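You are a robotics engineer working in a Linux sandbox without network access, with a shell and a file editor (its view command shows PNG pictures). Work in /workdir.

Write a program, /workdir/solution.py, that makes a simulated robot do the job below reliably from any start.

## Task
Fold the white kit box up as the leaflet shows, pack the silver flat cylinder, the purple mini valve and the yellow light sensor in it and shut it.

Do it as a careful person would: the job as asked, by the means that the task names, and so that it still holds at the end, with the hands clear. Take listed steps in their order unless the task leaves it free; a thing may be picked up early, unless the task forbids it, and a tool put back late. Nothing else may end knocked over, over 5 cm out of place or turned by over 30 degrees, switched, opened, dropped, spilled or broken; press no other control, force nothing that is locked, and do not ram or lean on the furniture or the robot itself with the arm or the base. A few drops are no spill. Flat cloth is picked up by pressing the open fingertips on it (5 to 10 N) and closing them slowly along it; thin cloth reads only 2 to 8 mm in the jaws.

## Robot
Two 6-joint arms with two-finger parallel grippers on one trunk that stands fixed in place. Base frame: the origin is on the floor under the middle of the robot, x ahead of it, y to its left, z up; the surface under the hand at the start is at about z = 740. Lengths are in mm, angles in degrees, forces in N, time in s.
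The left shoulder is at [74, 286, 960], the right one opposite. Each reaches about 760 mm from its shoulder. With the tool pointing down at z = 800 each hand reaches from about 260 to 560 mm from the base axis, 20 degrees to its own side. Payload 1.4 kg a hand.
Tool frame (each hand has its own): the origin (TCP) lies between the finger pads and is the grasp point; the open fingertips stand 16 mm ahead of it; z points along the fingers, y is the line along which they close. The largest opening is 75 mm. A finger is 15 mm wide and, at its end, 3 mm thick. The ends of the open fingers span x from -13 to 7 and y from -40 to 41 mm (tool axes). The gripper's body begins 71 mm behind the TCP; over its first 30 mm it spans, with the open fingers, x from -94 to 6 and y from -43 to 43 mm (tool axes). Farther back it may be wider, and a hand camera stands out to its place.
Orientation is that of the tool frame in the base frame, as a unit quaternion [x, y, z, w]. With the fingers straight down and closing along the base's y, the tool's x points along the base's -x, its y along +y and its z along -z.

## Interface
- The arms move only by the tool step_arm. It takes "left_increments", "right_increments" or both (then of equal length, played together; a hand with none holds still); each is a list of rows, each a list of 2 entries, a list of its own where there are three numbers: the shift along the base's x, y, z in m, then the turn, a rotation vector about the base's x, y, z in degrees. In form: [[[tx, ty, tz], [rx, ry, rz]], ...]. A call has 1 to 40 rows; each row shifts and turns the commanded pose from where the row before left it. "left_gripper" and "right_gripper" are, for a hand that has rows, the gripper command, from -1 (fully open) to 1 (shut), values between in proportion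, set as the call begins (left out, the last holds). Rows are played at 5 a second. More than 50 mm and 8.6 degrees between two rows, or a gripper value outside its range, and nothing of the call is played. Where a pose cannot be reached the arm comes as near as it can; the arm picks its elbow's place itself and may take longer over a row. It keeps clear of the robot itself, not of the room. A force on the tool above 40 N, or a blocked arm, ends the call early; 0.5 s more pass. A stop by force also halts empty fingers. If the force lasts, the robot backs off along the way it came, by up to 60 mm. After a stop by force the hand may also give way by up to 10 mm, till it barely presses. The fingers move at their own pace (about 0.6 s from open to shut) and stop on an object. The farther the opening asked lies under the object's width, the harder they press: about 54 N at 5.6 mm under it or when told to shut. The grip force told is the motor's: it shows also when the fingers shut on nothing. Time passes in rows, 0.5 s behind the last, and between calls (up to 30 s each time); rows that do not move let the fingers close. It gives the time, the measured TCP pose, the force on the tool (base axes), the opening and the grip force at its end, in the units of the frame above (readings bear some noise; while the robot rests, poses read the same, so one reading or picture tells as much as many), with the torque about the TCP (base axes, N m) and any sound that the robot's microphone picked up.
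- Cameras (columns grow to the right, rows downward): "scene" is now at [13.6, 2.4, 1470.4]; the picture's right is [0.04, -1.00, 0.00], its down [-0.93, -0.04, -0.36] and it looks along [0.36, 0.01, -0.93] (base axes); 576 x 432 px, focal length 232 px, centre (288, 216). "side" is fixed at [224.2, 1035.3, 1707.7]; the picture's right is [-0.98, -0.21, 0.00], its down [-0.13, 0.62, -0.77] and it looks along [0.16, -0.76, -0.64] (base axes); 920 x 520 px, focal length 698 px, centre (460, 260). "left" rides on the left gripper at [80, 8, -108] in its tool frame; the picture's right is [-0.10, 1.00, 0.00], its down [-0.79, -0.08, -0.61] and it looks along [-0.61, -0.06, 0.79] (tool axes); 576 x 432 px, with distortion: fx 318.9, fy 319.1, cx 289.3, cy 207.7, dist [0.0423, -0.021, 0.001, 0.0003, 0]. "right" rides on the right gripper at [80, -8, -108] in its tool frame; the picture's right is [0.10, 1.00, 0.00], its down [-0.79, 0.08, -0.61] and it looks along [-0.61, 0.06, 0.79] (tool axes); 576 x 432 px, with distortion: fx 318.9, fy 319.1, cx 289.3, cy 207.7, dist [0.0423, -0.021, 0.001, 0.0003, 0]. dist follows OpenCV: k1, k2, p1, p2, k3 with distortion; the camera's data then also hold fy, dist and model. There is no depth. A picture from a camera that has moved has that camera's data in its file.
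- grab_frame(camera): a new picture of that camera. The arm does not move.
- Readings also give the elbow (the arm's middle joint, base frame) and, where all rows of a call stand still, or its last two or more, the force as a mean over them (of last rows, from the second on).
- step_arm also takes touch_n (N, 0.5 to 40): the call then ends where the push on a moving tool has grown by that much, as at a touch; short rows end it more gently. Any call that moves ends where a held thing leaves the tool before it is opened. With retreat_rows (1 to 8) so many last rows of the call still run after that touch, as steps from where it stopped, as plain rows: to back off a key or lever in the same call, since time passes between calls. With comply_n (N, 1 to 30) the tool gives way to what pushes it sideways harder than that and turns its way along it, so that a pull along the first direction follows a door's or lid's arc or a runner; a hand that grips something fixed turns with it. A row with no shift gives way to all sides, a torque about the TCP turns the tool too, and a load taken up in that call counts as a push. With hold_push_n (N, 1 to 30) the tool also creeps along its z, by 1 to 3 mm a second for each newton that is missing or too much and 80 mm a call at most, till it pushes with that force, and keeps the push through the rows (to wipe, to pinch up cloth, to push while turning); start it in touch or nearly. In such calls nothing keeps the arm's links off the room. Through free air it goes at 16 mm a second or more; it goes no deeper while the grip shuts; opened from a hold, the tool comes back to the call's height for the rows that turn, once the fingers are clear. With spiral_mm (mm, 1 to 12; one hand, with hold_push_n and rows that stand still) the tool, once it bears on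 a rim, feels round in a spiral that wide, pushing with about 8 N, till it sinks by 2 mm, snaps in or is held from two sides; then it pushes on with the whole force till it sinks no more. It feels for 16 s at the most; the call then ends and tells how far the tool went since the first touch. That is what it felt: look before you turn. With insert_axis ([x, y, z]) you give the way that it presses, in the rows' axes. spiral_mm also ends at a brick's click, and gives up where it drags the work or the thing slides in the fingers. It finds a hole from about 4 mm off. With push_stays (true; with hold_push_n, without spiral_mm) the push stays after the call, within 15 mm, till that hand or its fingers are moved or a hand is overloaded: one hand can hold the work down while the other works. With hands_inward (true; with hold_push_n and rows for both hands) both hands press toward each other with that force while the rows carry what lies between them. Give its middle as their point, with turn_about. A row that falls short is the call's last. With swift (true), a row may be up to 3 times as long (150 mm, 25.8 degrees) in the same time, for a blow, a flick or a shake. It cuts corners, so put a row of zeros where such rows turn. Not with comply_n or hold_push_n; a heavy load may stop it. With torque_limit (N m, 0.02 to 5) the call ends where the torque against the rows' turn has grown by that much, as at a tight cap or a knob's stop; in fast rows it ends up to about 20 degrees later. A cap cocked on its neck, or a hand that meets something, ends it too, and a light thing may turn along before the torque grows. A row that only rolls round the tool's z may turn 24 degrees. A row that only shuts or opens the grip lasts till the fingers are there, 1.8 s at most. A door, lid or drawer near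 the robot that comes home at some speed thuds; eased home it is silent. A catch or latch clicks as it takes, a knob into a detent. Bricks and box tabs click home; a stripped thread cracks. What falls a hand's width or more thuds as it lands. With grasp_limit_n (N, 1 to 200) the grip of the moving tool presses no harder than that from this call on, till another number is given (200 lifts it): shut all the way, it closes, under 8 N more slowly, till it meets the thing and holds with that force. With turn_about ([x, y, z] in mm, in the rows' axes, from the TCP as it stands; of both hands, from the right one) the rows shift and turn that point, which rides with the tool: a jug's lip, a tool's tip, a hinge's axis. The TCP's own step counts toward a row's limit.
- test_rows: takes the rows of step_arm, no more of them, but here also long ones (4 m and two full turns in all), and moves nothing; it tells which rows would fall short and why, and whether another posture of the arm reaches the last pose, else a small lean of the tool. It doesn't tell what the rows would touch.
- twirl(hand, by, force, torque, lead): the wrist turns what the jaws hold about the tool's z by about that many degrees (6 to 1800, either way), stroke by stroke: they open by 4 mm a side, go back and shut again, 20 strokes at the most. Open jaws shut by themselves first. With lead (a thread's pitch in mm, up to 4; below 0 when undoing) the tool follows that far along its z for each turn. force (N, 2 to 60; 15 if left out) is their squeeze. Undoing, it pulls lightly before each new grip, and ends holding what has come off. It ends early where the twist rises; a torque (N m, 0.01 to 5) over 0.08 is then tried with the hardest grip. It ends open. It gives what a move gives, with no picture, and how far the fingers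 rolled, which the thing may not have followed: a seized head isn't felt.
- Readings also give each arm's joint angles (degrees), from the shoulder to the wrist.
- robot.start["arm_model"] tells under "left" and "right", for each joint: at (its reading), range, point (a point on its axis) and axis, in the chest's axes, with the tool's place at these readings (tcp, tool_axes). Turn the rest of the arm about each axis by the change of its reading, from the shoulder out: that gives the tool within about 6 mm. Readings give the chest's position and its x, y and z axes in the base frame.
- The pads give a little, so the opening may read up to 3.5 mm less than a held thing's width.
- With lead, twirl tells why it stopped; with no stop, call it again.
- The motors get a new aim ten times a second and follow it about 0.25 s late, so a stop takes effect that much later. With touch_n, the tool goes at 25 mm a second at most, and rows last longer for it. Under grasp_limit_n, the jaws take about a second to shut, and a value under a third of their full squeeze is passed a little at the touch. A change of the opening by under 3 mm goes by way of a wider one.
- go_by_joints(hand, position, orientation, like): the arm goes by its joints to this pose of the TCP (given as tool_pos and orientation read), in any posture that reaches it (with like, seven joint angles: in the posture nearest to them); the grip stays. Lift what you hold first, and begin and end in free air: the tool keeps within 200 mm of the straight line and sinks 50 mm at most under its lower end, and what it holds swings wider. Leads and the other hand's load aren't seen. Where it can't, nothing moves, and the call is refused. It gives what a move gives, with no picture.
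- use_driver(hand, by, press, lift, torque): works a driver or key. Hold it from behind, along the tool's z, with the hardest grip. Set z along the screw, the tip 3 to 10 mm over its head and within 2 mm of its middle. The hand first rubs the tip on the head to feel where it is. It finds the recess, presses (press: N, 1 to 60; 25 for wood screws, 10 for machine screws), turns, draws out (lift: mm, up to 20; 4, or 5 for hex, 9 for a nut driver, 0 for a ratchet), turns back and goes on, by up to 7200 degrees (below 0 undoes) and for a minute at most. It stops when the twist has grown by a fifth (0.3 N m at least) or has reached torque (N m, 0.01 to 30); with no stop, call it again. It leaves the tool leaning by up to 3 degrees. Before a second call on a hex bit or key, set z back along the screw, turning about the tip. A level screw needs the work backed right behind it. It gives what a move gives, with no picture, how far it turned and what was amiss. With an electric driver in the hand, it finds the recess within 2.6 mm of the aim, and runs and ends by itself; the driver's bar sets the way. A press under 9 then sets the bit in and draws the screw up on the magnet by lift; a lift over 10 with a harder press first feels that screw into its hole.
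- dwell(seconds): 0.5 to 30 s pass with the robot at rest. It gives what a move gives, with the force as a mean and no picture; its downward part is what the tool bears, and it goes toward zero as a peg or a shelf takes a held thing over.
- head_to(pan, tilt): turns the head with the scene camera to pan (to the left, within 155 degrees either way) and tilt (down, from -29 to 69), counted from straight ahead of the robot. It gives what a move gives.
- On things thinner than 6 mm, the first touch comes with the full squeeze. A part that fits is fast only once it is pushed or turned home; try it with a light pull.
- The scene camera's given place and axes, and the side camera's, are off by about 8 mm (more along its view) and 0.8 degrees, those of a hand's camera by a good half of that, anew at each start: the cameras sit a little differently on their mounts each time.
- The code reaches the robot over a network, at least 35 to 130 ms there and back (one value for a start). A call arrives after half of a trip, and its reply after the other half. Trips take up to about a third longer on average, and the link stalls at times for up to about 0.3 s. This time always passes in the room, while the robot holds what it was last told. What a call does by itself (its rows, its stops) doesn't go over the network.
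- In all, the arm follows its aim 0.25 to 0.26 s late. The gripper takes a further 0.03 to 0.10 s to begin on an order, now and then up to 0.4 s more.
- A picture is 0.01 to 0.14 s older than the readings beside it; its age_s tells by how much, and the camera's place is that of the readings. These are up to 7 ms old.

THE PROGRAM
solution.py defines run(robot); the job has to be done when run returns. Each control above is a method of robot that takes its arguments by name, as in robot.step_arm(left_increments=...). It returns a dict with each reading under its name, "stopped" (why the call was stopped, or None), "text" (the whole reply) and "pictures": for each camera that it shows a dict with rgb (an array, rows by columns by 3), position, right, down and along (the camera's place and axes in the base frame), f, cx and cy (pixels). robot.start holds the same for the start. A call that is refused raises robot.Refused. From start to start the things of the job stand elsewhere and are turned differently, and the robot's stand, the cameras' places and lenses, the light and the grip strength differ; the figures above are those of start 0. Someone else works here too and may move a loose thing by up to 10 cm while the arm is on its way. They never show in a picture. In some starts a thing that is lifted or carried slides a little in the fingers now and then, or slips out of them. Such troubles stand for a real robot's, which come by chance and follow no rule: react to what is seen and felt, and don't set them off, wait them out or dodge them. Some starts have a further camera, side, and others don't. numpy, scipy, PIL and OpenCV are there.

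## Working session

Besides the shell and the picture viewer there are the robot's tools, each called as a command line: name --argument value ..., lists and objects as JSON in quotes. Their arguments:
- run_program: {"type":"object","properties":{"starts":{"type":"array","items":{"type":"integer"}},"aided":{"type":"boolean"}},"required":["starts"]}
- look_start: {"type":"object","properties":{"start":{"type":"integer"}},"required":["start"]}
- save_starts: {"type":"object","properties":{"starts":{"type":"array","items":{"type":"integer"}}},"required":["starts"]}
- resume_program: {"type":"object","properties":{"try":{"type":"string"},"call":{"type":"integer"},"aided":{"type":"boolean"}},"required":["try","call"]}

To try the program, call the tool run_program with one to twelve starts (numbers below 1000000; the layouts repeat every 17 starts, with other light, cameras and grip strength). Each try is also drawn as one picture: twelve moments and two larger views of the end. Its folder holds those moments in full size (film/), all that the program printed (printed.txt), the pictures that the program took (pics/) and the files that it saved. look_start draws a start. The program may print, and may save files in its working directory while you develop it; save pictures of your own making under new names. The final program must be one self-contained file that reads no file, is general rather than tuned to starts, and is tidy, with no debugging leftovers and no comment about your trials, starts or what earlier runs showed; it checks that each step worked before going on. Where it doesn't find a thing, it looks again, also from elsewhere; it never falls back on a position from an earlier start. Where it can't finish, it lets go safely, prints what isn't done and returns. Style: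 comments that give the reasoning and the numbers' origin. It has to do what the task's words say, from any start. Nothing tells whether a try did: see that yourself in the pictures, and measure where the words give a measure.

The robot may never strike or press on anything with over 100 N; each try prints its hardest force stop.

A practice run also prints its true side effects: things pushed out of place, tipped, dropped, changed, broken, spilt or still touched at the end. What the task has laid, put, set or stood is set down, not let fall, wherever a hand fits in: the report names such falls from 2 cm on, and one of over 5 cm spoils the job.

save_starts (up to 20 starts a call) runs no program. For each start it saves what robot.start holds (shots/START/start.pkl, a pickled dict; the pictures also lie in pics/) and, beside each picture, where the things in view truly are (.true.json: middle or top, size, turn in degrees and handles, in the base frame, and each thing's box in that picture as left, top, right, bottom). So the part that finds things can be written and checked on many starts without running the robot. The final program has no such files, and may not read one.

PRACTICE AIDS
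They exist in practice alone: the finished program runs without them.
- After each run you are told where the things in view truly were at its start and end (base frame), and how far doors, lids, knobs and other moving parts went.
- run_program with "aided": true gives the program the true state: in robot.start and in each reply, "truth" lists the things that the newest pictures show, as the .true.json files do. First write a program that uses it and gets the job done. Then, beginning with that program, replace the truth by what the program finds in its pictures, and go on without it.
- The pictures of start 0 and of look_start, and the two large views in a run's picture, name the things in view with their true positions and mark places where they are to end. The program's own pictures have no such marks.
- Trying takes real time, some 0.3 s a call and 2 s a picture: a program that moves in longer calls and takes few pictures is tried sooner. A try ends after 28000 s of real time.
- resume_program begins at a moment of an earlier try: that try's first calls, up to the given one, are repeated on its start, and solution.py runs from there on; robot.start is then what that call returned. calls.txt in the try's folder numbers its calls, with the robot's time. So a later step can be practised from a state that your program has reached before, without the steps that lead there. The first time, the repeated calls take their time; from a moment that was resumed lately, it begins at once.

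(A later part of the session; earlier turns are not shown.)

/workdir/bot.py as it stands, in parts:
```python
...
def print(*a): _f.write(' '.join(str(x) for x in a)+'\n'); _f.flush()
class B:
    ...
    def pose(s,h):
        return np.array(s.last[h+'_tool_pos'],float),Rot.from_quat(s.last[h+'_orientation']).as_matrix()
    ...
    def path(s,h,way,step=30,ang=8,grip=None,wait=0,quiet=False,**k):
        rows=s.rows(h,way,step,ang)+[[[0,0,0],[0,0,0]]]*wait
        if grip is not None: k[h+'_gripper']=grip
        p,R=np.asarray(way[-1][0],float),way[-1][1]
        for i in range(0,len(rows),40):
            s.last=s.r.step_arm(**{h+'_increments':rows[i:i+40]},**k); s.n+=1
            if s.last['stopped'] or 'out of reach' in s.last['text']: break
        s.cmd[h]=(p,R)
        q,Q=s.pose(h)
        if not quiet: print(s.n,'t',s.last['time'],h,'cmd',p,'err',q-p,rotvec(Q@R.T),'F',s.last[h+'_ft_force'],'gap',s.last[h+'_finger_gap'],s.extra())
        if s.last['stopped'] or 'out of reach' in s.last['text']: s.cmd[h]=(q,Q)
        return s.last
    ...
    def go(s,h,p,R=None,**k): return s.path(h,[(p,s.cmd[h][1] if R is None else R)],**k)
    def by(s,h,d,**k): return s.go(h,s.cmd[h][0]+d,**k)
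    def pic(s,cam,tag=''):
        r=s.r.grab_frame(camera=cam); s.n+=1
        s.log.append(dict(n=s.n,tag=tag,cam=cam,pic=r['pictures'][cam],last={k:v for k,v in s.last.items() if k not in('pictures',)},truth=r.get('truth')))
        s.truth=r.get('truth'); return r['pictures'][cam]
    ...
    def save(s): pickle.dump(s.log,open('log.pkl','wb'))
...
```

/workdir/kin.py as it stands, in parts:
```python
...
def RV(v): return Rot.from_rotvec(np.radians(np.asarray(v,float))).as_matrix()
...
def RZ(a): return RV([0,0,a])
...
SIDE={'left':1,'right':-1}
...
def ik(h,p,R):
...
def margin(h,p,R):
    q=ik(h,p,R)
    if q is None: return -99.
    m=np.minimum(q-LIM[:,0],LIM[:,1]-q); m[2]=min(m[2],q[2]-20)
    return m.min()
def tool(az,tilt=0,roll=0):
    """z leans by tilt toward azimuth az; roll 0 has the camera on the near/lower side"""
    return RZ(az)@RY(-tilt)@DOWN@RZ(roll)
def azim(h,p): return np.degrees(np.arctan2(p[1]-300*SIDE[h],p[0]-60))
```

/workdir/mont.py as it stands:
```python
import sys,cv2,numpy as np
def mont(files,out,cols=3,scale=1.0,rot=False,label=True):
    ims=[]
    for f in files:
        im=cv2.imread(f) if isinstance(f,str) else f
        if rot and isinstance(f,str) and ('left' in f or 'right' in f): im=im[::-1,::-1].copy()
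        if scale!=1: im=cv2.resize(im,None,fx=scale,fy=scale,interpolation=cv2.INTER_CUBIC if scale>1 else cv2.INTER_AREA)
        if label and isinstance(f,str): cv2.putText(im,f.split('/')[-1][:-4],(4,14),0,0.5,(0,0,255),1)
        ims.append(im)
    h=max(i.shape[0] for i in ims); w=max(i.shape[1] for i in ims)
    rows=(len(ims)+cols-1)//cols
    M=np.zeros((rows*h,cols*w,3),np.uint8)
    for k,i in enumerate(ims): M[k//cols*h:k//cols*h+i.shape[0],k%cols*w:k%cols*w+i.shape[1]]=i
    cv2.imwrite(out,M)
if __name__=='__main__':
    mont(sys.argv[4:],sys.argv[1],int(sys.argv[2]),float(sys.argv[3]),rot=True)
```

View /workdir/v/a.png

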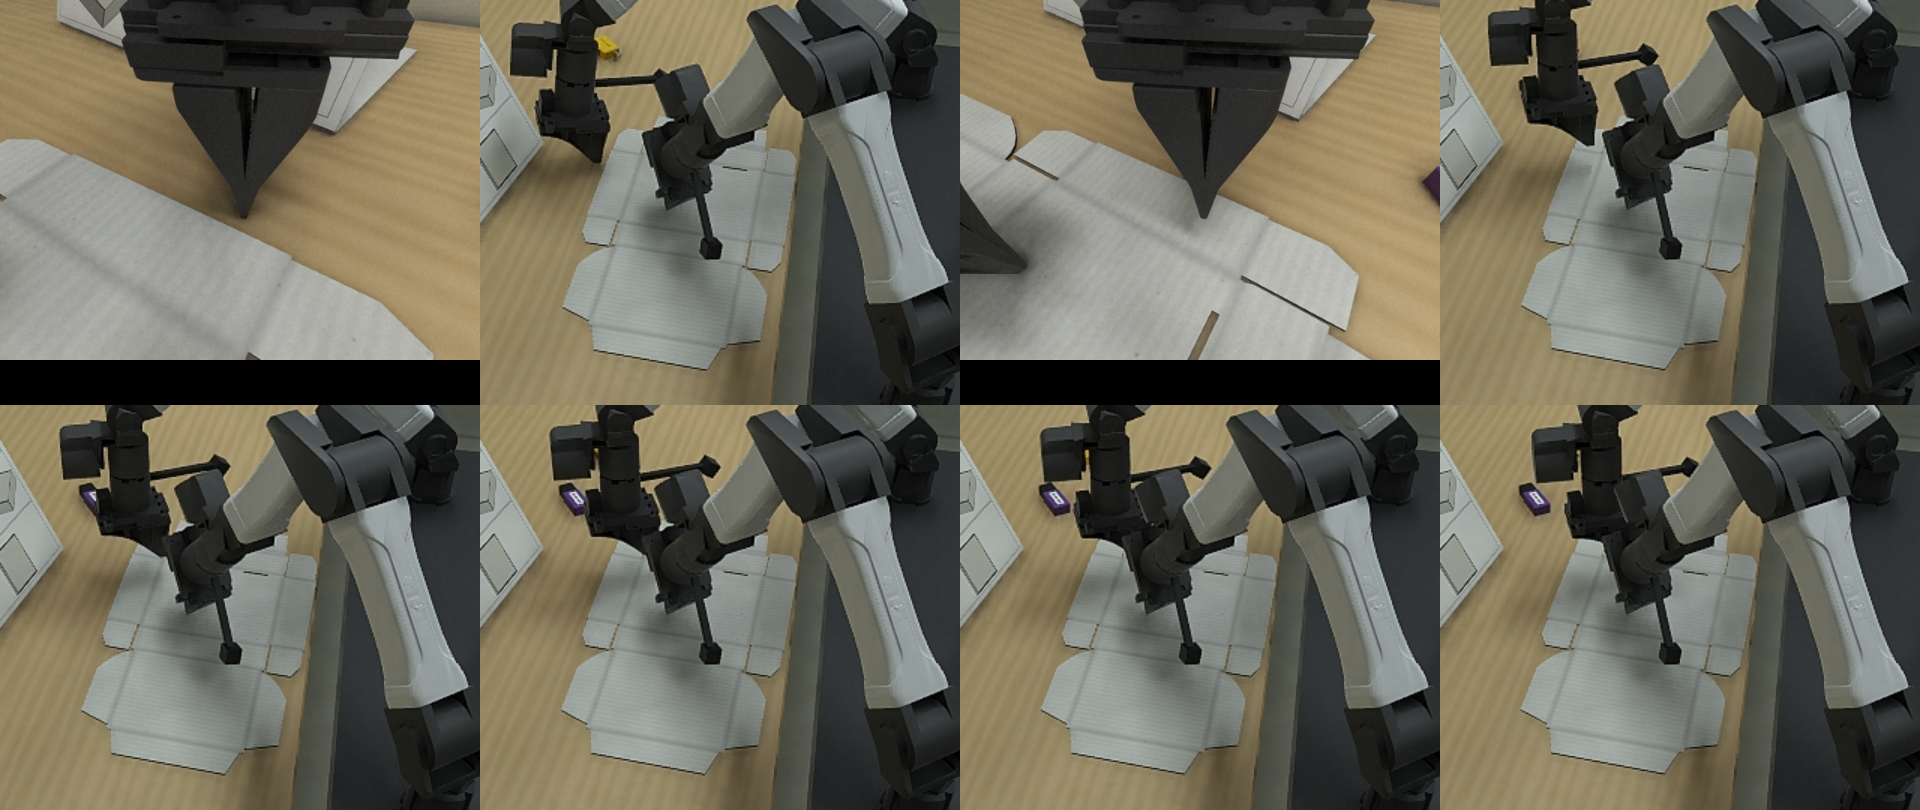

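```bash
cd /workdir; python3 - <<'E'
s=open('bot.py').read()
s=s.replace("        q,Q=s.pose(h)\n","        q,Q=s.pose(h)\n        s.log.append(dict(n=s.n,hand=h,cmd=s.cmd[h],last={k:v for k,v in s.last.items() if k not in('pictures','truth')}))\n")
open('bot.py','w').write(s)
E
cat >> kin.py <<'E'
def fk(h,q):
    """TCP, tool axes and the Jacobian (mm and radians) at joint angles q in degrees"""
    s=SIDE[h]; R=np.eye(3); p=np.array([60.,300*s,960]); ax=[];pt=[]
    for a,ang,off in (([0,0,-s],q[0],[20,0,0]),([0,1,0],q[1],[0,0,264]),([0,1,0],q[2]-90,[245,0,60]),([0,1,0],q[3],[74,0,0]),([0,0,s],q[4]-90,[0,0,0]),([-s,0,0],q[5],[166.3,0,-44])):
        ax.append(R@a); pt.append(p); R=R@RV(np.array(a)*ang); p=p+R@off
    ax=np.array(ax); pt=np.array(pt)
    return p,R@np.array([[0,0,1],[0,1,0],[-1,0,0.]]),np.vstack([np.cross(ax,p-pt).T,ax.T])
def joints(last,h): return np.delete(np.array(last[h+'_joint angles'],float),2)
E
cat > e.py <<'E'
def run(robot):
    b=B(robot); rng=np.random.default_rng(0)
    t={x['name']:x for x in robot.start['truth']}['white kit box']; c=np.array(t['centre'])
    b.go('left',[250,330,980],tool(0))
    for h in ('right','left'):
        s=SIDE[h]
        for i in range(14):
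            while 1:
                p=c+[rng.uniform(-40,60),rng.uniform(-100,100)+50,rng.uniform(90,200)]
                R=tool(azim(h,p)+rng.uniform(-40,40),rng.uniform(-15,25),rng.uniform(-80,80))
                if margin(h,p,R)>12: break
            b.go(h,p,R,wait=3); b.pic(h)
            d=rng.normal(size=3)*4
            b.by(h,d,step=2,wait=3)
            if i%3==0: b.by(h,[0,0,0],wait=10)
        p=c+[0,0,60]; R=tool(azim(h,p),10); b.go(h,p,R,grip=1,wait=3); b.pic(h)
        for z in (20,10,0,-10,-20):
            b.go(h,c+[0,0,z],R,step=10,wait=3)
        b.pic(h)
        for d in ([15,0,0],[-30,0,0],[15,15,0],[0,-30,0]): b.by(h,d,step=10,wait=3)
        b.by(h,[0,0,150])
        b.go(h,[250,330*s,980],tool(0))
    b.save()
E
cat kin.py bot.py e.py > solution.py
```

```text
(no output)
```

run_program --starts '[0,9]' --aided true

```text
start 0: the program crashed; ended at 204 s after 121 calls; force stops 0; side effects: kit box is still touched; picture: runs/007_start0/film.png
truly, at the start (base frame, mm): white kit box middle [336.0, -121.0, 741.0], turned -1.0 degrees; silver flat cylinder middle [525.0, 406.0, 749.0], turned 67.0 degrees; white kit box inside top [336.0, -119.0, 743.0], turned -1.0 degrees; purple mini valve middle [571.0, -339.0, 749.0], turned -53.0 degrees; yellow light sensor middle [548.0, -484.0, 749.0], turned 134.0 degrees; white kit box left lid wing middle [234.0, 90.0, 741.0], turned to 0.0 degrees (shut 90.0, open 0.0); white kit box left back ear middle [223.0, -14.0, 741.0], turned to 0.0 degrees (shut 90.0, open 0.0); white kit box lid middle [340.0, 85.0, 741.0], turned to 0.0 degrees (shut 90.0, open 0.0); white kit box back wall middle [338.0, -15.0, 741.0], turned to -0.0 degrees (shut 90.0, open 0.0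); white kit box lid flap middle [341.0, 181.0, 741.0], turned to 0.0 degrees (shut 90.0, open 0.0); white kit box left side middle [221.0, -119.0, 741.0], turned to 0.0 degrees (shut 90.0, open 0.0); white kit box right lid wing middle [445.0, 87.0, 741.0], turned to 0.0 degrees (shut 90.0, open 0.0); white kit box right back ear middle [453.0, -17.0, 741.0], turned to 0.0 degrees (shut 90.0, open 0.0); white kit box right side middle [452.0, -123.0, 741.0], turned to 0.0 degrees (shut 90.0, open 0.0); white kit box left front ear middle [219.0, -227.0, 741.0], turned to -0.0 degrees (shut 90.0, open 0.0); white kit box inner wall middle [334.0, -281.0, 741.0], turned to 0.0 degrees (shut 90.0, open 0.0)
truly, at the end (base frame, mm): white kit box middle [336.0, -121.0, 741.0], turned -1.0 degrees; silver flat cylinder middle [525.0, 406.0, 749.0], turned 67.0 degrees; white kit box inside top [337.0, -119.0, 743.0], turned -1.0 degrees; purple mini valve middle [571.0, -339.0, 749.0], turned -53.0 degrees; yellow light sensor middle [548.0, -484.0, 749.0], turned 134.0 degrees; white kit box front wall middle [335.0, -227.0, 741.0], turned to 0.0 degrees (shut 90.0, open 0.0); white kit box back wall middle [338.0, -15.0, 741.0], turned to 0.0 degrees (shut 90.0, open 0.0); white kit box right side middle [452.0, -123.0, 742.0], turned to 0.0 degrees (shut 90.0, open 0.0); white kit box left side middle [221.0, -119.0, 742.0], turned to 0.0 degrees (shut 90.0, open 0.0); white kit box wall top middle [334.0, -254.0, 742.0], turned to -0.0 degrees (shut 90.0, open 0.0); white kit box right front ear middle [450.0, -230.0, 742.0], turned to 0.0 degrees (shut 90.0, open 0.0); white kit box left front ear middle [219.0, -227.0, 742.0], turned to -0.0 degrees (shut 90.0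, open 0.0); white kit box inner wall middle [334.0, -281.0, 742.0], turned to -0.0 degrees (shut 90.0, open 0.0); white kit box right back ear middle [454.0, -18.0, 742.0], turned to 0.0 degrees (shut 90.0, open 0.0); white kit box left back ear middle [223.0, -14.0, 742.0], turned to 0.0 degrees (shut 90.0, open 0.0); white kit box lid middle [340.0, 85.0, 742.0], turned to -0.0 degrees (shut 90.0, open 0.0)
truly, parts that move: white kit box left lid wing turns from 90 (shut) to 0 (open) degrees: 0 at the start, 0 to 0 on the way, 0 at the end; white kit box left back ear turns from 90 (shut) to 0 (open) degrees: 0 at the start, 0 to 0 on the way, 0 at the end; white kit box lid turns from 90 (shut) to 0 (open) degrees: 0 at the start, 0 to 0 on the way, -0 at the end; white kit box back wall turns from 90 (shut) to 0 (open) degrees: -0 at the start, -0 to 0.1 on the way, 0 at the end; white kit box lid flap turns from 90 (shut) to 0 (open) degrees: 0 at the start, 0 to 0 on the way, -0 at the end; white kit box left side turns from 90 (shut) to 0 (open) degrees: 0 at the start, 0 to 0 on the way, 0 at the end; white kit box right lid wing turns from 90 (shut) to 0 (open) degrees: 0 at the start, 0 to 0 on the way, 0 at the end; white kit box right back ear turns from 90 (shut) to 0 (open) degrees: 0 at the start, 0 to 0 on the way, 0 at the end
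Traceback (most recent call last):
  File "solution.py", line 114, in run
    b.by(h,[0,0,150])
    ~~~~^^^^^^^^^^^^^
  File "solution.py", line 80, in by
    def by(s,h,d,**k): return s.go(h,s.cmd[h][0]+d,**k)
                              ~~~~^^^^^^^^^^^^^^^^^^^^^
  File "solution.py", line 79, in go
    def go(s,h,p,R=None,**k): return s.path(h,[(p,s.cmd[h][1] if R is None else R)],**k)
                                     ~~~~~~^^^^^^^^^^^^^^^^^^^^^^^^^^^^^^^^^^^^^^^^^^^^^
  File "solution.py", line 64, in path
    rows=s.rows(h,way,step,ang)+[[[0,0,0],[0,0,0]]]*wait
         ~~~~~~^^^^^^^^^^^^^^^^
  File "solution.py", line 61, in rows
    assert margin(h,p,R)>=0,('unreachable',h,p,ik(h,p,R))
           ^^^^^^^^^^^^^^^^
AssertionError: ('unreachable', 'left', array([ 336., -136.,  871.]), None)

start 9: the program ran to its end; ended at 227 s after 123 calls; force stops 0; side effects: none; picture: runs/007_start9/film.png
truly, at the start (base frame, mm): white kit box middle [349.0, -75.0, 741.0], turned 2.0 degrees; silver flat cylinder middle [301.0, 320.0, 749.0], turned -109.0 degrees; white kit box inside top [349.0, -74.0, 743.0], turned 2.0 degrees; purple mini valve middle [376.0, -560.0, 749.0], turned -61.0 degrees; yellow light sensor middle [538.0, -286.0, 749.0], turned 55.0 degrees; white kit box inner wall middle [354.0, -235.0, 741.0], turned to 0.0 degrees (shut 90.0, open 0.0); white kit box left back ear middle [230.0, 26.0, 741.0], turned to 0.0 degrees (shut 90.0, open 0.0); white kit box wall top middle [353.0, -209.0, 741.0], turned to -0.0 degrees (shut 90.0, open 0.0); white kit box front wall middle [352.0, -181.0, 741.0], turned to -0.0 degrees (shut 90.0, open 0.0); white kit box back wall middle [346.0, 30.0, 741.0], turned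 to -0.0 degrees (shut 90.0, open 0.0); white kit box left lid wing middle [237.0, 131.0, 741.0], turned to 0.0 degrees (shut 90.0, open 0.0); white kit box left side middle [233.0, -79.0, 741.0], turned to 0.0 degrees (shut 90.0, open 0.0); white kit box left front ear middle [237.0, -186.0, 741.0], turned to -0.0 degrees (shut 90.0, open 0.0); white kit box lid middle [343.0, 131.0, 741.0], turned to 0.0 degrees (shut 90.0, open 0.0); white kit box right front ear middle [468.0, -179.0, 741.0], turned to -0.0 degrees (shut 90.0, open 0.0); white kit box right back ear middle [461.0, 33.0, 741.0], turned to 0.0 degrees (shut 90.0, open 0.0)
truly, at the end (base frame, mm): white kit box middle [349.0, -76.0, 741.0], turned 2.0 degrees; silver flat cylinder middle [301.0, 320.0, 749.0], turned -109.0 degrees; white kit box inside top [349.0, -74.0, 743.0], turned 2.0 degrees; purple mini valve middle [376.0, -560.0, 749.0], turned -61.0 degrees; yellow light sensor middle [538.0, -286.0, 749.0], turned 55.0 degrees; white kit box lid flap middle [340.0, 226.0, 741.0], turned to -0.0 degrees (shut 90.0, open 0.0); white kit box inner wall middle [354.0, -236.0, 742.0], turned to -0.0 degrees (shut 90.0, open 0.0); white kit box left front ear middle [237.0, -187.0, 742.0], turned to 0.0 degrees (shut 90.0, open 0.0); white kit box wall top middle [353.0, -209.0, 742.0], turned to -0.0 degrees (shut 90.0, open 0.0); white kit box front wall middle [352.0, -182.0, 742.0], turned to 0.0 degrees (shut 90.0, open 0.0); white kit box left lid wing middle [237.0, 130.0, 741.0], turned to 0.0 degrees (shut 90.0, open 0.0); white kit box lid middle [342.0, 130.0, 741.0], turned to 0.0 degrees (shut 90.0, open 0.0); white kit box left side middle [233.0, -80.0, 742.0], turned to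 0.0 degrees (shut 90.0, open 0.0); white kit box right front ear middle [468.0, -180.0, 742.0], turned to -0.0 degrees (shut 90.0, open 0.0); white kit box right lid wing middle [448.0, 136.0, 741.0], turned to 0.0 degrees (shut 90.0, open 0.0); white kit box left back ear middle [230.0, 26.0, 742.0], turned to 0.0 degrees (shut 90.0, open 0.0)
truly, parts that move: white kit box inner wall turns from 90 (shut) to 0 (open) degrees: 0 at the start, 0 to 0 on the way, -0 at the end; white kit box left back ear turns from 90 (shut) to 0 (open) degrees: 0 at the start, 0 to 0 on the way, 0 at the end; white kit box wall top turns from 90 (shut) to 0 (open) degrees: -0 at the start, -0 to -0 on the way, -0 at the end; white kit box front wall turns from 90 (shut) to 0 (open) degrees: -0 at the start, -0 to -0 on the way, 0 at the end; white kit box back wall turns from 90 (shut) to 0 (open) degrees: -0 at the start, -0 to -0 on the way, -0 at the end; white kit box left lid wing turns from 90 (shut) to 0 (open) degrees: 0 at the start, 0 to 0 on the way, 0 at the end; white kit box left side turns from 90 (shut) to 0 (open) degrees: 0 at the start, 0 to 0 on the way, 0 at the end; white kit box left front ear turns from 90 (shut) to 0 (open) degrees: -0 at the start, -0 to -0 on the way, 0 at the end
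```

```bash
cd /workdir; cat > ident.py <<'E'
from kin import *
import glob,sys
np.set_printoptions(precision=2)
for d in sorted(glob.glob('runs/*'))[-2:]:
  L=pickle.load(open(d+'/log.pkl','rb'))
  for h in ('right','left'):
    E=[];T=[];dp=[]
    for e in L:
        if e.get('hand')!=h: continue
        l=e['last']; q=joints(l,h); qc=ik(h,*e['cmd']); p,R,J=fk(h,q)
        dp.append(p-l[h+'_tool_pos'])
        w=np.r_[np.array(l[h+'_ft_force'])/1000,l[h+'_torque']]
        E.append(qc-q); T.append(-J.T@w)
    E=np.array(E);T=np.array(T)
    print(d,h,'fk err',np.abs(dp).max(0))
    k=[np.polyfit(np.radians(E[:,j]),T[:,j],1) for j in range(6)]
    print(' kp',np.array(k)[:,0],'off',np.array(k)[:,1],'res',np.array([np.std(np.polyval(k[j],np.radians(E[:,j]))-T[:,j]) for j in range(6)]))
    if h=='right' and 'start0' in d:
        Q=np.array([ik(h,*e['cmd']) for e in L if e.get('hand')==h]); dQ=np.diff(Q,axis=0,prepend=Q[:1])
        np.set_printoptions(precision=1)
        for i in list(range(1,16))+list(range(len(E)-12,len(E)-2)): print(dQ[i],E[i],T[i])
        np.set_printoptions(precision=2)
E
python3 ident.py
```

```text
Traceback (most recent call last):
  File "/workdir/ident.py", line 5, in <module>
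    L=pickle.load(open(d+'/log.pkl','rb'))
                  ~~~~^^^^^^^^^^^^^^^^^^^
FileNotFoundError: [Errno 2] No such file or directory: 'runs/007_start0/log.pkl'
```

```bash
cd /workdir; sed -i 's/\[-2:\]/[-1:]/; s/ and .start0. in d//' ident.py; python3 ident.py
```

```text
runs/007_start9 right fk err [0.49 0.72 0.53]
 kp [ 0.01 10.15  3.   -0.55  0.54 -0.04] off [-0.01  0.34  0.14 -0.2  -0.    0.07] res [0.3  2.03 1.87 1.37 0.15 0.17]
[ 0.   1.5 -1.4 -0.1  0.   0. ] [ 0.   1.1 -1.1 -0.6  0.6  0.5] [-0.1 -0.4 -1.6 -1.1  0.   0.3]
[0. 0. 0. 0. 0. 0.] [ 0.   1.1 -1.  -0.6  0.6  0.5] [ 0.1 -0.4 -1.6 -1.1  0.1  0.2]
[  23.1   23.   -51.9   41.3   -9.7 -156.1] [  20.8   24.2  -52.9   39.4  -10.7 -171.3] [-0.1 -0.4 -1.5 -0.9  0.1  0.2]
[-21.6 -23.8  52.1 -39.1  10.7 170.3] [-0.3  0.2 -0.2 -0.  -0.2 -1.1] [-0.3 -0.8 -2.2 -1.3  0.2  0.2]
[   1.6    9.3  -40.7   34.4  -19.3 -131.2] [ 0.6  0.9 -0.2  0.5 -0.4 -1.4] [-0.1 -1.1 -2.6 -1.9 -0.1 -0.1]
[ 0.2 -0.9  1.5 -0.6  0.   0.2] [ 0.8  0.1  1.3 -0.  -0.3 -1.1] [ 0.2  0.9  1.3  0.7 -0.1 -0. ]
[ -2.6  -4.2  27.  -33.7   6.2  80. ] [ 0.2 -1.5  1.2 -0.8 -0.  -0.1] [ 0.5  0.3  1.5  1.  -0.1 -0.1]
[-1.1 -0.1 -1.3  1.5 -0.4 -1.1] [-0.4 -1.5 -0.1  0.3 -0.4 -1.2] [-0.  -1.  -0.4  0.2 -0.1 -0.1]
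[0. 0. 0. 0. 0. 0.] [-0.4 -1.5 -0.   0.3 -0.4 -1.2] [-0.1 -1.  -0.5  0.1 -0.1  0. ]
[  6.5  21.1 -35.9  40.4   5.  -73. ] [ 0.5  1.1 -0.1  0.2  0.8 -1. ] [ 0.1 -0.8 -2.7 -2.3  0.1 -0.1]
[-0.1  2.4 -4.6  2.2  0.  -0.1] [ 0.4  1.5 -0.6  0.4  0.8 -1. ] [ 0.2 -1.4 -3.  -2.4  0.1 -0.1]
[ -1.9  -2.2  12.6  -8.6  -4.3 -44.2] [ 0.2 -0.6  1.8 -1.3 -0.2 -1.2] [-0.3  0.8  1.3  0.8 -0.   0. ]
[ 0.3 -0.1  0.4 -0.3 -0.   0.3] [ 0.3 -0.7  1.7 -1.1 -0.2 -0.9] [-0.   0.8  1.5  1.  -0.2  0.1]
[ 11.  -11.8  10.7 -14.9   6.2 148.9] [ 0.3 -1.6  1.4 -0.9  0.   0.1] [ 0.5  0.5  2.   1.6 -0.1 -0.2]
[-0.6 -0.3 -1.3  1.5 -0.1 -0.6] [-0.  -1.7  0.2 -0.4 -0.1 -0.5] [ 0.1 -1.4 -0.7  0.1 -0.1  0. ]
[-11.6  -6.2  29.9  -9.8  -6.5  15.2] [ 0.  -0.7  1.  -1.1 -1.  -0.2] [ 0.1  0.1  1.8  1.5 -0.1  0.1]
[ 0.   5.3  2.3 -7.5  0.   0. ] [ 0.1  1.7  0.7 -1.2 -0.6 -0.3] [-0.   0.7  0.3 -0.1 -0.1  0. ]
[ 0.   1.5  0.3 -1.8  0.   0. ] [ 0.1  1.8  0.5 -1.  -0.5 -0.3] [-0.5  0.9  0.6 -0.   0.1  0. ]
[ 0.   1.5  0.3 -1.8  0.   0. ] [ 0.   2.6  0.8 -1.9 -0.5 -0.3] [-0.3  2.1  0.7 -0.4  0.  -0. ]
[ 0.   1.6  0.2 -1.7  0.   0. ] [ 0.   4.   1.  -3.6 -0.5 -0.3] [-0.   3.8  1.  -0.9 -0.1  0. ]
[ 0.   1.6  0.1 -1.7  0.   0. ] [ 0.   5.5  1.1 -5.2 -0.5 -0.3] [-0.1  5.2  1.  -1.5 -0.1  0. ]
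[-1.3  1.8 -3.6  1.9 -0.2 -1.3] [-0.2  5.6  0.6 -7.   1.  -1.5] [-0.5  5.1  0.  -2.3  0.3 -0.1]
[ 2.8 -3.4  7.1 -3.7  0.5  2.7] [ 0.9  5.   2.4 -4.5 -0.9  0.4] [ 0.7  6.6  3.7  0.1 -0.3  0.2]
[ 0.3  3.1 -6.3  3.3  0.1  0.3] [ 0.9  5.6  0.8 -6.7 -1.3  0.5] [ 0.8  5.5  0.1 -2.3 -0.4  0.2]
[-3.6 -2.7  5.5 -2.9 -0.6 -3.5] [-0.4  5.   2.2 -4.8  1.6 -1.9] [-0.7  6.8  4.1  0.3  0.4 -0.3]
runs/007_start9 left fk err [0.62 0.53 0.73]
 kp [51.65 34.77 92.51 16.55  6.46  5.36] off [-0.09  0.46 -0.29  0.14  0.    0.06] res [0.33 1.6  1.51 1.6  0.12 0.22]
```

```bash
cd /workdir; cat > ident.py <<'E'
from kin import *
import glob,sys
np.set_printoptions(precision=2)
d='runs/007_start9'
L=pickle.load(open(d+'/log.pkl','rb'))
for h in ('right','left'):
    A=[];Y=[];E=[];Q=[]
    for e in L:
        if e.get('hand')!=h: continue
        l=e['last']; q=ik(h,l[h+'_tool_pos'],Rot.from_quat(l[h+'_orientation']).as_matrix()); q=joints(l,h); qc=ik(h,*e['cmd']); p,R,J=fk(h,q); J[:3]/=1000
        if abs(qc-q).max()>10: print(l['text'][:300]); continue
        A.append((-np.linalg.inv(J.T)*np.radians(qc-q))[:3]); Y.append(l[h+'_ft_force']); E.append(qc-q);Q.append(qc)
    A=np.vstack(A);Y=np.hstack(Y); k=np.linalg.lstsq(A,Y,rcond=None)[0]; print(h,k,np.std(A@k-Y))
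    E=np.array(E); dQ=np.diff(Q,axis=0,prepend=Q[:1])
    for j in range(6):
        m=np.arange(len(E))<len(E)-12
        print(j,'pos',E[m&(dQ[:,j]>3),j].round(1),'neg',E[m&(dQ[:,j]<-3),j].round(1))
E
python3 ident.py
```

```text
time: 11.8
left_tool_pos: [252.4, 329.8, 977.1]
left_orientation: [-0.004, 1.0, 0.002, -0.003]
left_ft_force: [2.6, -0.4, -0.4]
left_torque: [0.06, -0.08, 0.06]
left_finger_gap: 75.0
left_grasp_force: 0.0
left_joint angles: [-7.2, -7.2, 0.0, 112.0, 75.4, 90.2, -6.7]
left_elbow: [47.1, 298.0, 1222.1]
right [ 24.01  48.25  19.    21.21 -46.83  11.83] 1.8386784081045873
0 pos [0.5 0.3 0.9 0.4 0.9] neg [0.4 0.1 0.1]
1 pos [0.9 1.1 1.  1.2 1.6] neg [-1.5 -1.6 -1.5 -0.9 -0.9 -0.7]
2 pos [1.2 1.8 1.4 1.6 1.5 1.1] neg [-0.2 -0.1 -0.6  0.6 -0.1 -0.5]
3 pos [ 0.5  0.2 -0.3 -0.1  0.5] neg [-0.8 -1.3 -0.9 -0.7 -1.  -1.1]
4 pos [-0.   0.8  0.  -0.1  0.7] neg [-0.4 -0.2  0.4  1.   0.1]
5 pos [-1.1 -0.1  0.1 -0.2 -0.1 -0.1  0.1] neg [-1.4 -1.  -1.2 -0.9 -1.  -1.2]
left [46.97 33.79 18.71  2.19 -4.94  2.15] 3.508572799640967
0 pos [ 0.3  0.1 -0.1  0.2  0.3] neg [-0.2 -0.1 -0.3 -0.2 -0.2 -0.1]
1 pos [0.7 1.  1.2 2.  1.6 1.  0.6] neg [-1.1 -1.7 -0.8 -1.5 -1.5]
2 pos [ 0.6  0.8  0.2  1.1 -0.2  0.9  0.8  1.2] neg [-0.9 -0.6  0.9 -0.8 -1.6 -0.5 -0.5  0.2  0.3]
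3 pos [ 0.2  0.6  1.7  0.1  0.3 -0.5] neg [-0.8 -0.8 -0.5 -0.4 -0.   0.6  0.4]
4 pos [0.4 0.6 0.3 0.8 0.7 0.5] neg [-0.6 -0.5 -0.5 -0.6 -0.5 -0.5]
5 pos [0.5 0.7 0.7 0.7 0.9 0.7] neg [-0.5 -0.6 -0.5 -0.6 -0.7 -0.5 -0.5]
```

```bash
cd /workdir; cat > ident.py <<'E'
from kin import *
import glob,sys
np.set_printoptions(precision=2)
d='runs/007_start9'
L=pickle.load(open(d+'/log.pkl','rb'))
for h in ('left',):
  for w in (1e-4,0.01,0.03,0.1,0.2,0.3,1):
    A=[];Y=[];E=[];Q=[];At=[];Yt=[]
    for e in L:
        if e.get('hand')!=h: continue
        l=e['last']; q=joints(l,h); qc=ik(h,*e['cmd']); p,R,J=fk(h,q); J[:3]/=1000
        M=np.linalg.solve(J@J.T+np.diag([0,0,0,1,1,1])*(1/w-1),J)
        A.append((-M*np.radians(qc-q))[:3]); Y.append(l[h+'_ft_force']); At.append((-M*np.radians(qc-q))[3:]); Yt.append(l[h+'_torque'])
    A=np.vstack(A);Y=np.hstack(Y); k=np.linalg.lstsq(A,Y,rcond=None)[0]; print(h,w,k,np.std(A@k-Y),np.std(Y))
for e in [e for e in L if e.get('hand')=='left'][-13:-1]:
    l=e['last']; q=joints(l,h); qc=ik(h,*e['cmd']); print(qc-q,l[h+'_ft_force'],l[h+'_torque'],np.array(l[h+'_tool_pos'])-e['cmd'][0],l[h+'_tool_pos'])
E
python3 ident.py
```

```text
left 0.0001 [ 58.17  43.29 175.23  59.11   3.6   -3.98] 2.688647823916349 4.819361909252131
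left 0.01 [ 58.04  43.34 174.33  59.07   3.95  -2.69] 2.686918842131622 4.819361909252131
left 0.03 [ 57.77  43.45 172.5   58.99   4.66  -0.49] 2.6834043267323175 4.819361909252131
left 0.1 [ 56.83  43.86 165.73  58.65   7.08   4.06] 2.670945773300401 4.819361909252131
left 0.2 [ 55.79  44.68 155.    57.93  10.54   6.23] 2.6529445198090054 4.819361909252131
left 0.3 [ 55.    45.91 142.85  56.75  14.74   6.66] 2.634913618875118 4.819361909252131
left 1 [46.97 33.79 18.71  2.19 -4.94  2.15] 3.5085727996409752 4.819361909252131
[-0.18  0.68  0.25 -0.52 -0.52  0.61] [-9.3, 7.5, -0.1] [0.02, -0.12, -0.12] [0.16 0.95 5.77] [358.0, -10.8, 854.9]
[ 0.28  1.06  1.09 -1.35 -0.4  -0.6 ] [-0.4, 0.5, 3.1] [0.09, 0.02, 0.05] [ 4.  -0.6 13.1] [353.0, -75.6, 814.1]
[ 0.18  1.14  0.97 -1.32 -0.4  -0.6 ] [-1.1, 1.8, 2.2] [0.07, -0.02, 0.06] [ 4.3 -1.5 13.3] [353.3, -76.5, 774.3]
[ 0.18  1.09  1.19 -1.28 -0.4  -0.6 ] [0.2, -0.1, 2.8] [0.05, 0.06, 0.05] [ 5.2 -3.1 13.6] [354.2, -78.1, 764.6]
[ 0.18  1.49  1.31 -1.7  -0.4  -0.5 ] [-0.7, 0.8, 4.0] [0.06, 0.02, 0.08] [ 5.4 -3.1 17. ] [354.4, -78.1, 758.0]
[ 0.18  2.64  1.52 -3.06 -0.4  -0.5 ] [-3.3, 2.9, 8.0] [0.06, 0.06, 0.06] [ 5.5 -3.  26.7] [354.5, -78.0, 757.7]
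[ 0.18  3.75  1.52 -4.28 -0.4  -0.5 ] [-2.0, 2.3, 11.1] [0.04, 0.04, 0.09] [ 5.6 -3.5 36.6] [354.6, -78.5, 757.6]
[-0.49  4.07  0.98 -5.45  0.66 -0.95] [-8.6, 9.8, 12.8] [-0.09, -0.07, 0.08] [-6.3 -2.7 36.5] [357.7, -77.7, 757.5]
[ 1.1   3.25  2.82 -3.67 -1.15  1.2 ] [4.5, -1.8, 12.4] [-0.03, 0.07, -0.11] [18.8 -3.6 36.5] [352.8, -78.6, 757.5]
[-0.32  3.26  2.64 -2.89  0.21 -0.99] [2.3, -4.2, 12.9] [-0.04, -0.01, 0.08] [  7.3 -16.   35.7] [356.3, -76.0, 756.7]
[ 0.83  4.34  0.31 -5.55 -0.72  0.83] [-6.8, 12.3, 13.3] [-0.17, 0.01, -0.06] [ 4.8  9.9 37. ] [353.8, -80.1, 758.0]
[ 0.43 -1.46  0.01  1.44 -0.52  0.53] [0.3, 0.0, -4.2] [-0.02, -0.12, -0.05] [  6.8   0.3 -12.1] [355.8, -89.7, 858.9]
```

```bash
cd /workdir; python3 - <<'E'
import json,glob,pickle,numpy as np
np.set_printoptions(precision=1,suppress=True)
acc={}
for i in range(17):
    d={}
    for f in sorted(glob.glob(f'shots/{i}/pics/*.true.json')):
        for t in json.load(open(f))['things']: d[t['name']]=t
    c=np.array(d['white kit box']['centre'])
    far=[k for k in ('white kit box lid flap','white kit box lid') if k in d][0]
    v=np.array(d[far]['centre'])-c
    if 'white kit box inner wall' in d: v=np.array(d[far]['centre'])-d['white kit box inner wall']['centre']
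    a=np.arctan2(-v[0],v[1]); R=np.array([[np.cos(a),np.sin(a),0],[-np.sin(a),np.cos(a),0],[0,0,1]])
    for n,t in d.items():
        if 'pivot' in t: acc.setdefault(n,[]).append(np.r_[R@(t['pivot']-c),R@(t['centre']-c),R@(t['handles'][0]-c) if 'handles' in t else [0,0,0]][[0,1,3,4,6,7]])
for n,a in sorted(acc.items()): print(n[14:].ljust(16),len(a),np.mean(a,0))
E
python3 mont.py v/a.png 6 0.55 $(ls runs/007_start9/pics/*.png | tail -n +5 | sed -n '1,12p;17,28p')
```

```text
Traceback (most recent call last):
  File "<stdin>", line 9, in <module>
IndexError: list index out of range
```

View /workdir/v/a.png

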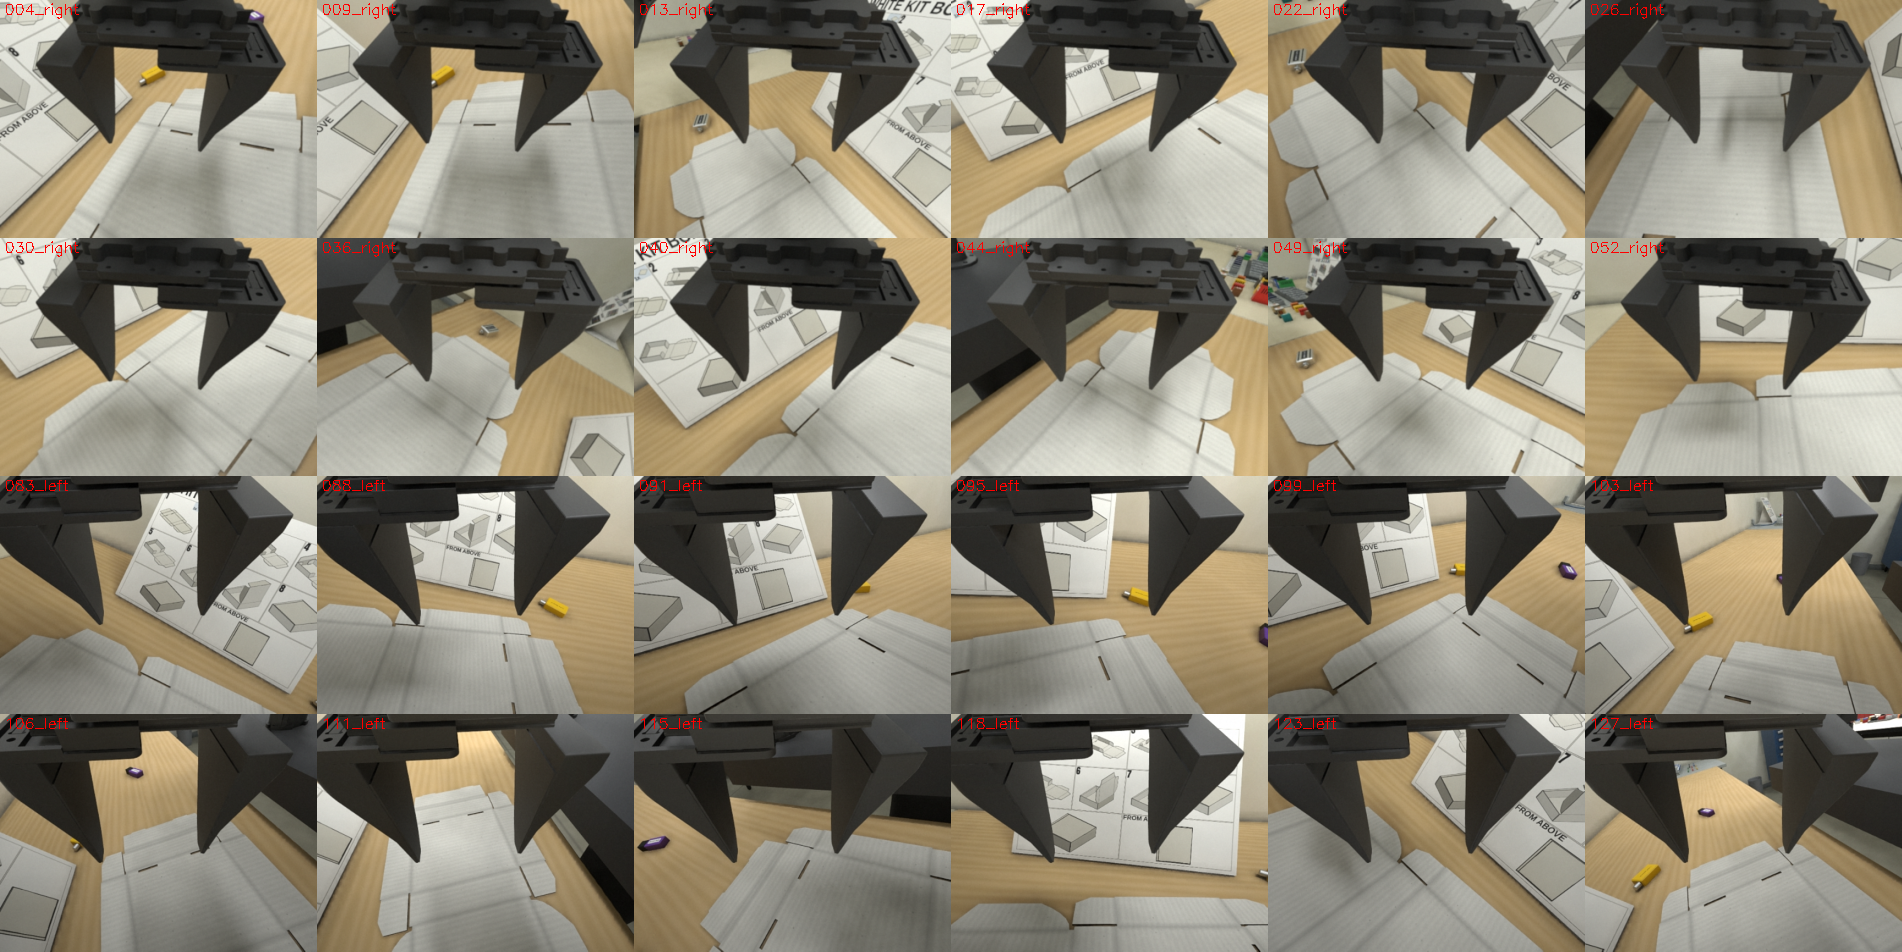

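```bash
cd /workdir; python3 - <<'E'
import json,glob,pickle,numpy as np
np.set_printoptions(precision=1,suppress=True)
acc={}
for i in range(17):
    d={}
    for f in sorted(glob.glob(f'shots/{i}/pics/*.true.json')):
        for t in json.load(open(f))['things']: d[t['name']]=t
    c=np.array(d['white kit box']['centre'])
    if 'white kit box lid flap' not in d: continue
    v=np.array(d['white kit box lid flap']['centre'])-c
    if 'white kit box inner wall' in d: v=np.array(d['white kit box lid flap']['centre'])-d['white kit box inner wall']['centre']
    a=np.arctan2(-v[0],v[1]); R=np.array([[np.cos(a),np.sin(a),0],[-np.sin(a),np.cos(a),0],[0,0,1]])
    for n,t in d.items():
        if 'pivot' in t: acc.setdefault(n,[]).append(np.r_[R@(t['pivot']-c),R@(t['centre']-c),R@(t['handles'][0]-c) if 'handles' in t else [0,0,0]][[0,1,3,4,6,7]])
for n,a in sorted(acc.items()): print(n[14:].ljust(16),len(a),np.mean(a,0))
E
cat > cam.py <<'E'
class Cam:
    def __init__(s,pic):
        s.p=np.array(pic['position'],float)
        u,_,vt=np.linalg.svd(np.array([pic['right'],pic['down'],pic['along']],float).T); s.R=u@vt
        s.f=np.array([pic['f'],pic.get('fy',pic['f'])],float); s.c=np.array([pic['cx'],pic['cy']],float)
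        s.dist=np.array(pic.get('dist',np.zeros(5)),float); s.rgb=pic['rgb']
    def project(s,P,p=None,R=None):
        X=(np.asarray(P,float)-(s.p if p is None else p))@(s.R if R is None else R)
        z=np.maximum(X[...,2],1e-3); x=X[...,0]/z; y=X[...,1]/z; r=np.minimum(x*x+y*y,2.5)
        k1,k2,p1,p2,k3=s.dist; g=1+r*(k1+r*(k2+r*k3))
        return np.stack([x*g+2*p1*x*y+p2*(r+2*x*x),y*g+p1*(r+2*y*y)+2*p2*x*y],-1)*s.f+s.c
E
python3 - <<'E'
from kin import *
exec(open('cam.py').read())
from mont import mont
ims=[]
for d,c,a,sel in (('runs/003_start0',[336,-121,743],-0.75,(6,9,10,12)),):
    L=[e for e in pickle.load(open(d+'/log.pkl','rb')) if 'pic' in e]
    for i in sel:
        cam=Cam(L[i]['pic'])
        v,u=np.meshgrid(np.arange(340,-220,-.6),np.arange(160,-160,-.6))
        P=np.stack([u,v,0*u],-1)@RZ(a).T+c
        m=cam.project(P).astype(np.float32)
        im=cv2.remap(cam.rgb[...,::-1].copy(),m[...,0],m[...,1],cv2.INTER_CUBIC)
        for y in range(-200,340,50): cv2.line(im,(int((340-y)/.6),0),(int((340-y)/.6),10),(0,0,255)); cv2.putText(im,str(y),(int((340-y)/.6),22),0,.4,(0,0,255))
        ims.append(im)
mont(ims,'v/a.png',2)
E
```

```text
back wall        9 [  0.3  81.7   0.1 105.8   0.    0. ]
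front wall       7 [  -0.1  -81.4   -0.2 -105.7    0.     0. ]
inner wall       8 [   0.1 -136.4    0.2 -160.    -0.1 -175.6]
left back ear    8 [-116.2   78.4 -115.5  105.5 -105.7  125.6]
left front ear   10 [-116.3  -78.3 -115.6 -107.4 -105.7 -130.3]
left lid wing    8 [ -87.   206.5 -105.3  209.5 -118.9  220.6]
left side        9 [ -91.5    0.1 -115.8    0.     0.     0. ]
lid              10 [ -0.1 129.5   0.2 206.3   0.    0. ]
lid flap         10 [ -0.1 282.6   0.2 302.4   0.2 314.5]
right back ear   7 [116.3  78.5 115.5 105.5 111.5 125.8]
right front ear  3 [ 116.4  -78.   115.4 -107.4  111.3 -130.1]
right lid wing   8 [ 87.1 206.2 105.4 209.3 119.  220.5]
right side       5 [ 91.9   0.3 115.8  -0.    0.    0. ]
wall top         8 [  -0.  -129.4   -0.2 -133.3    0.     0. ]
```

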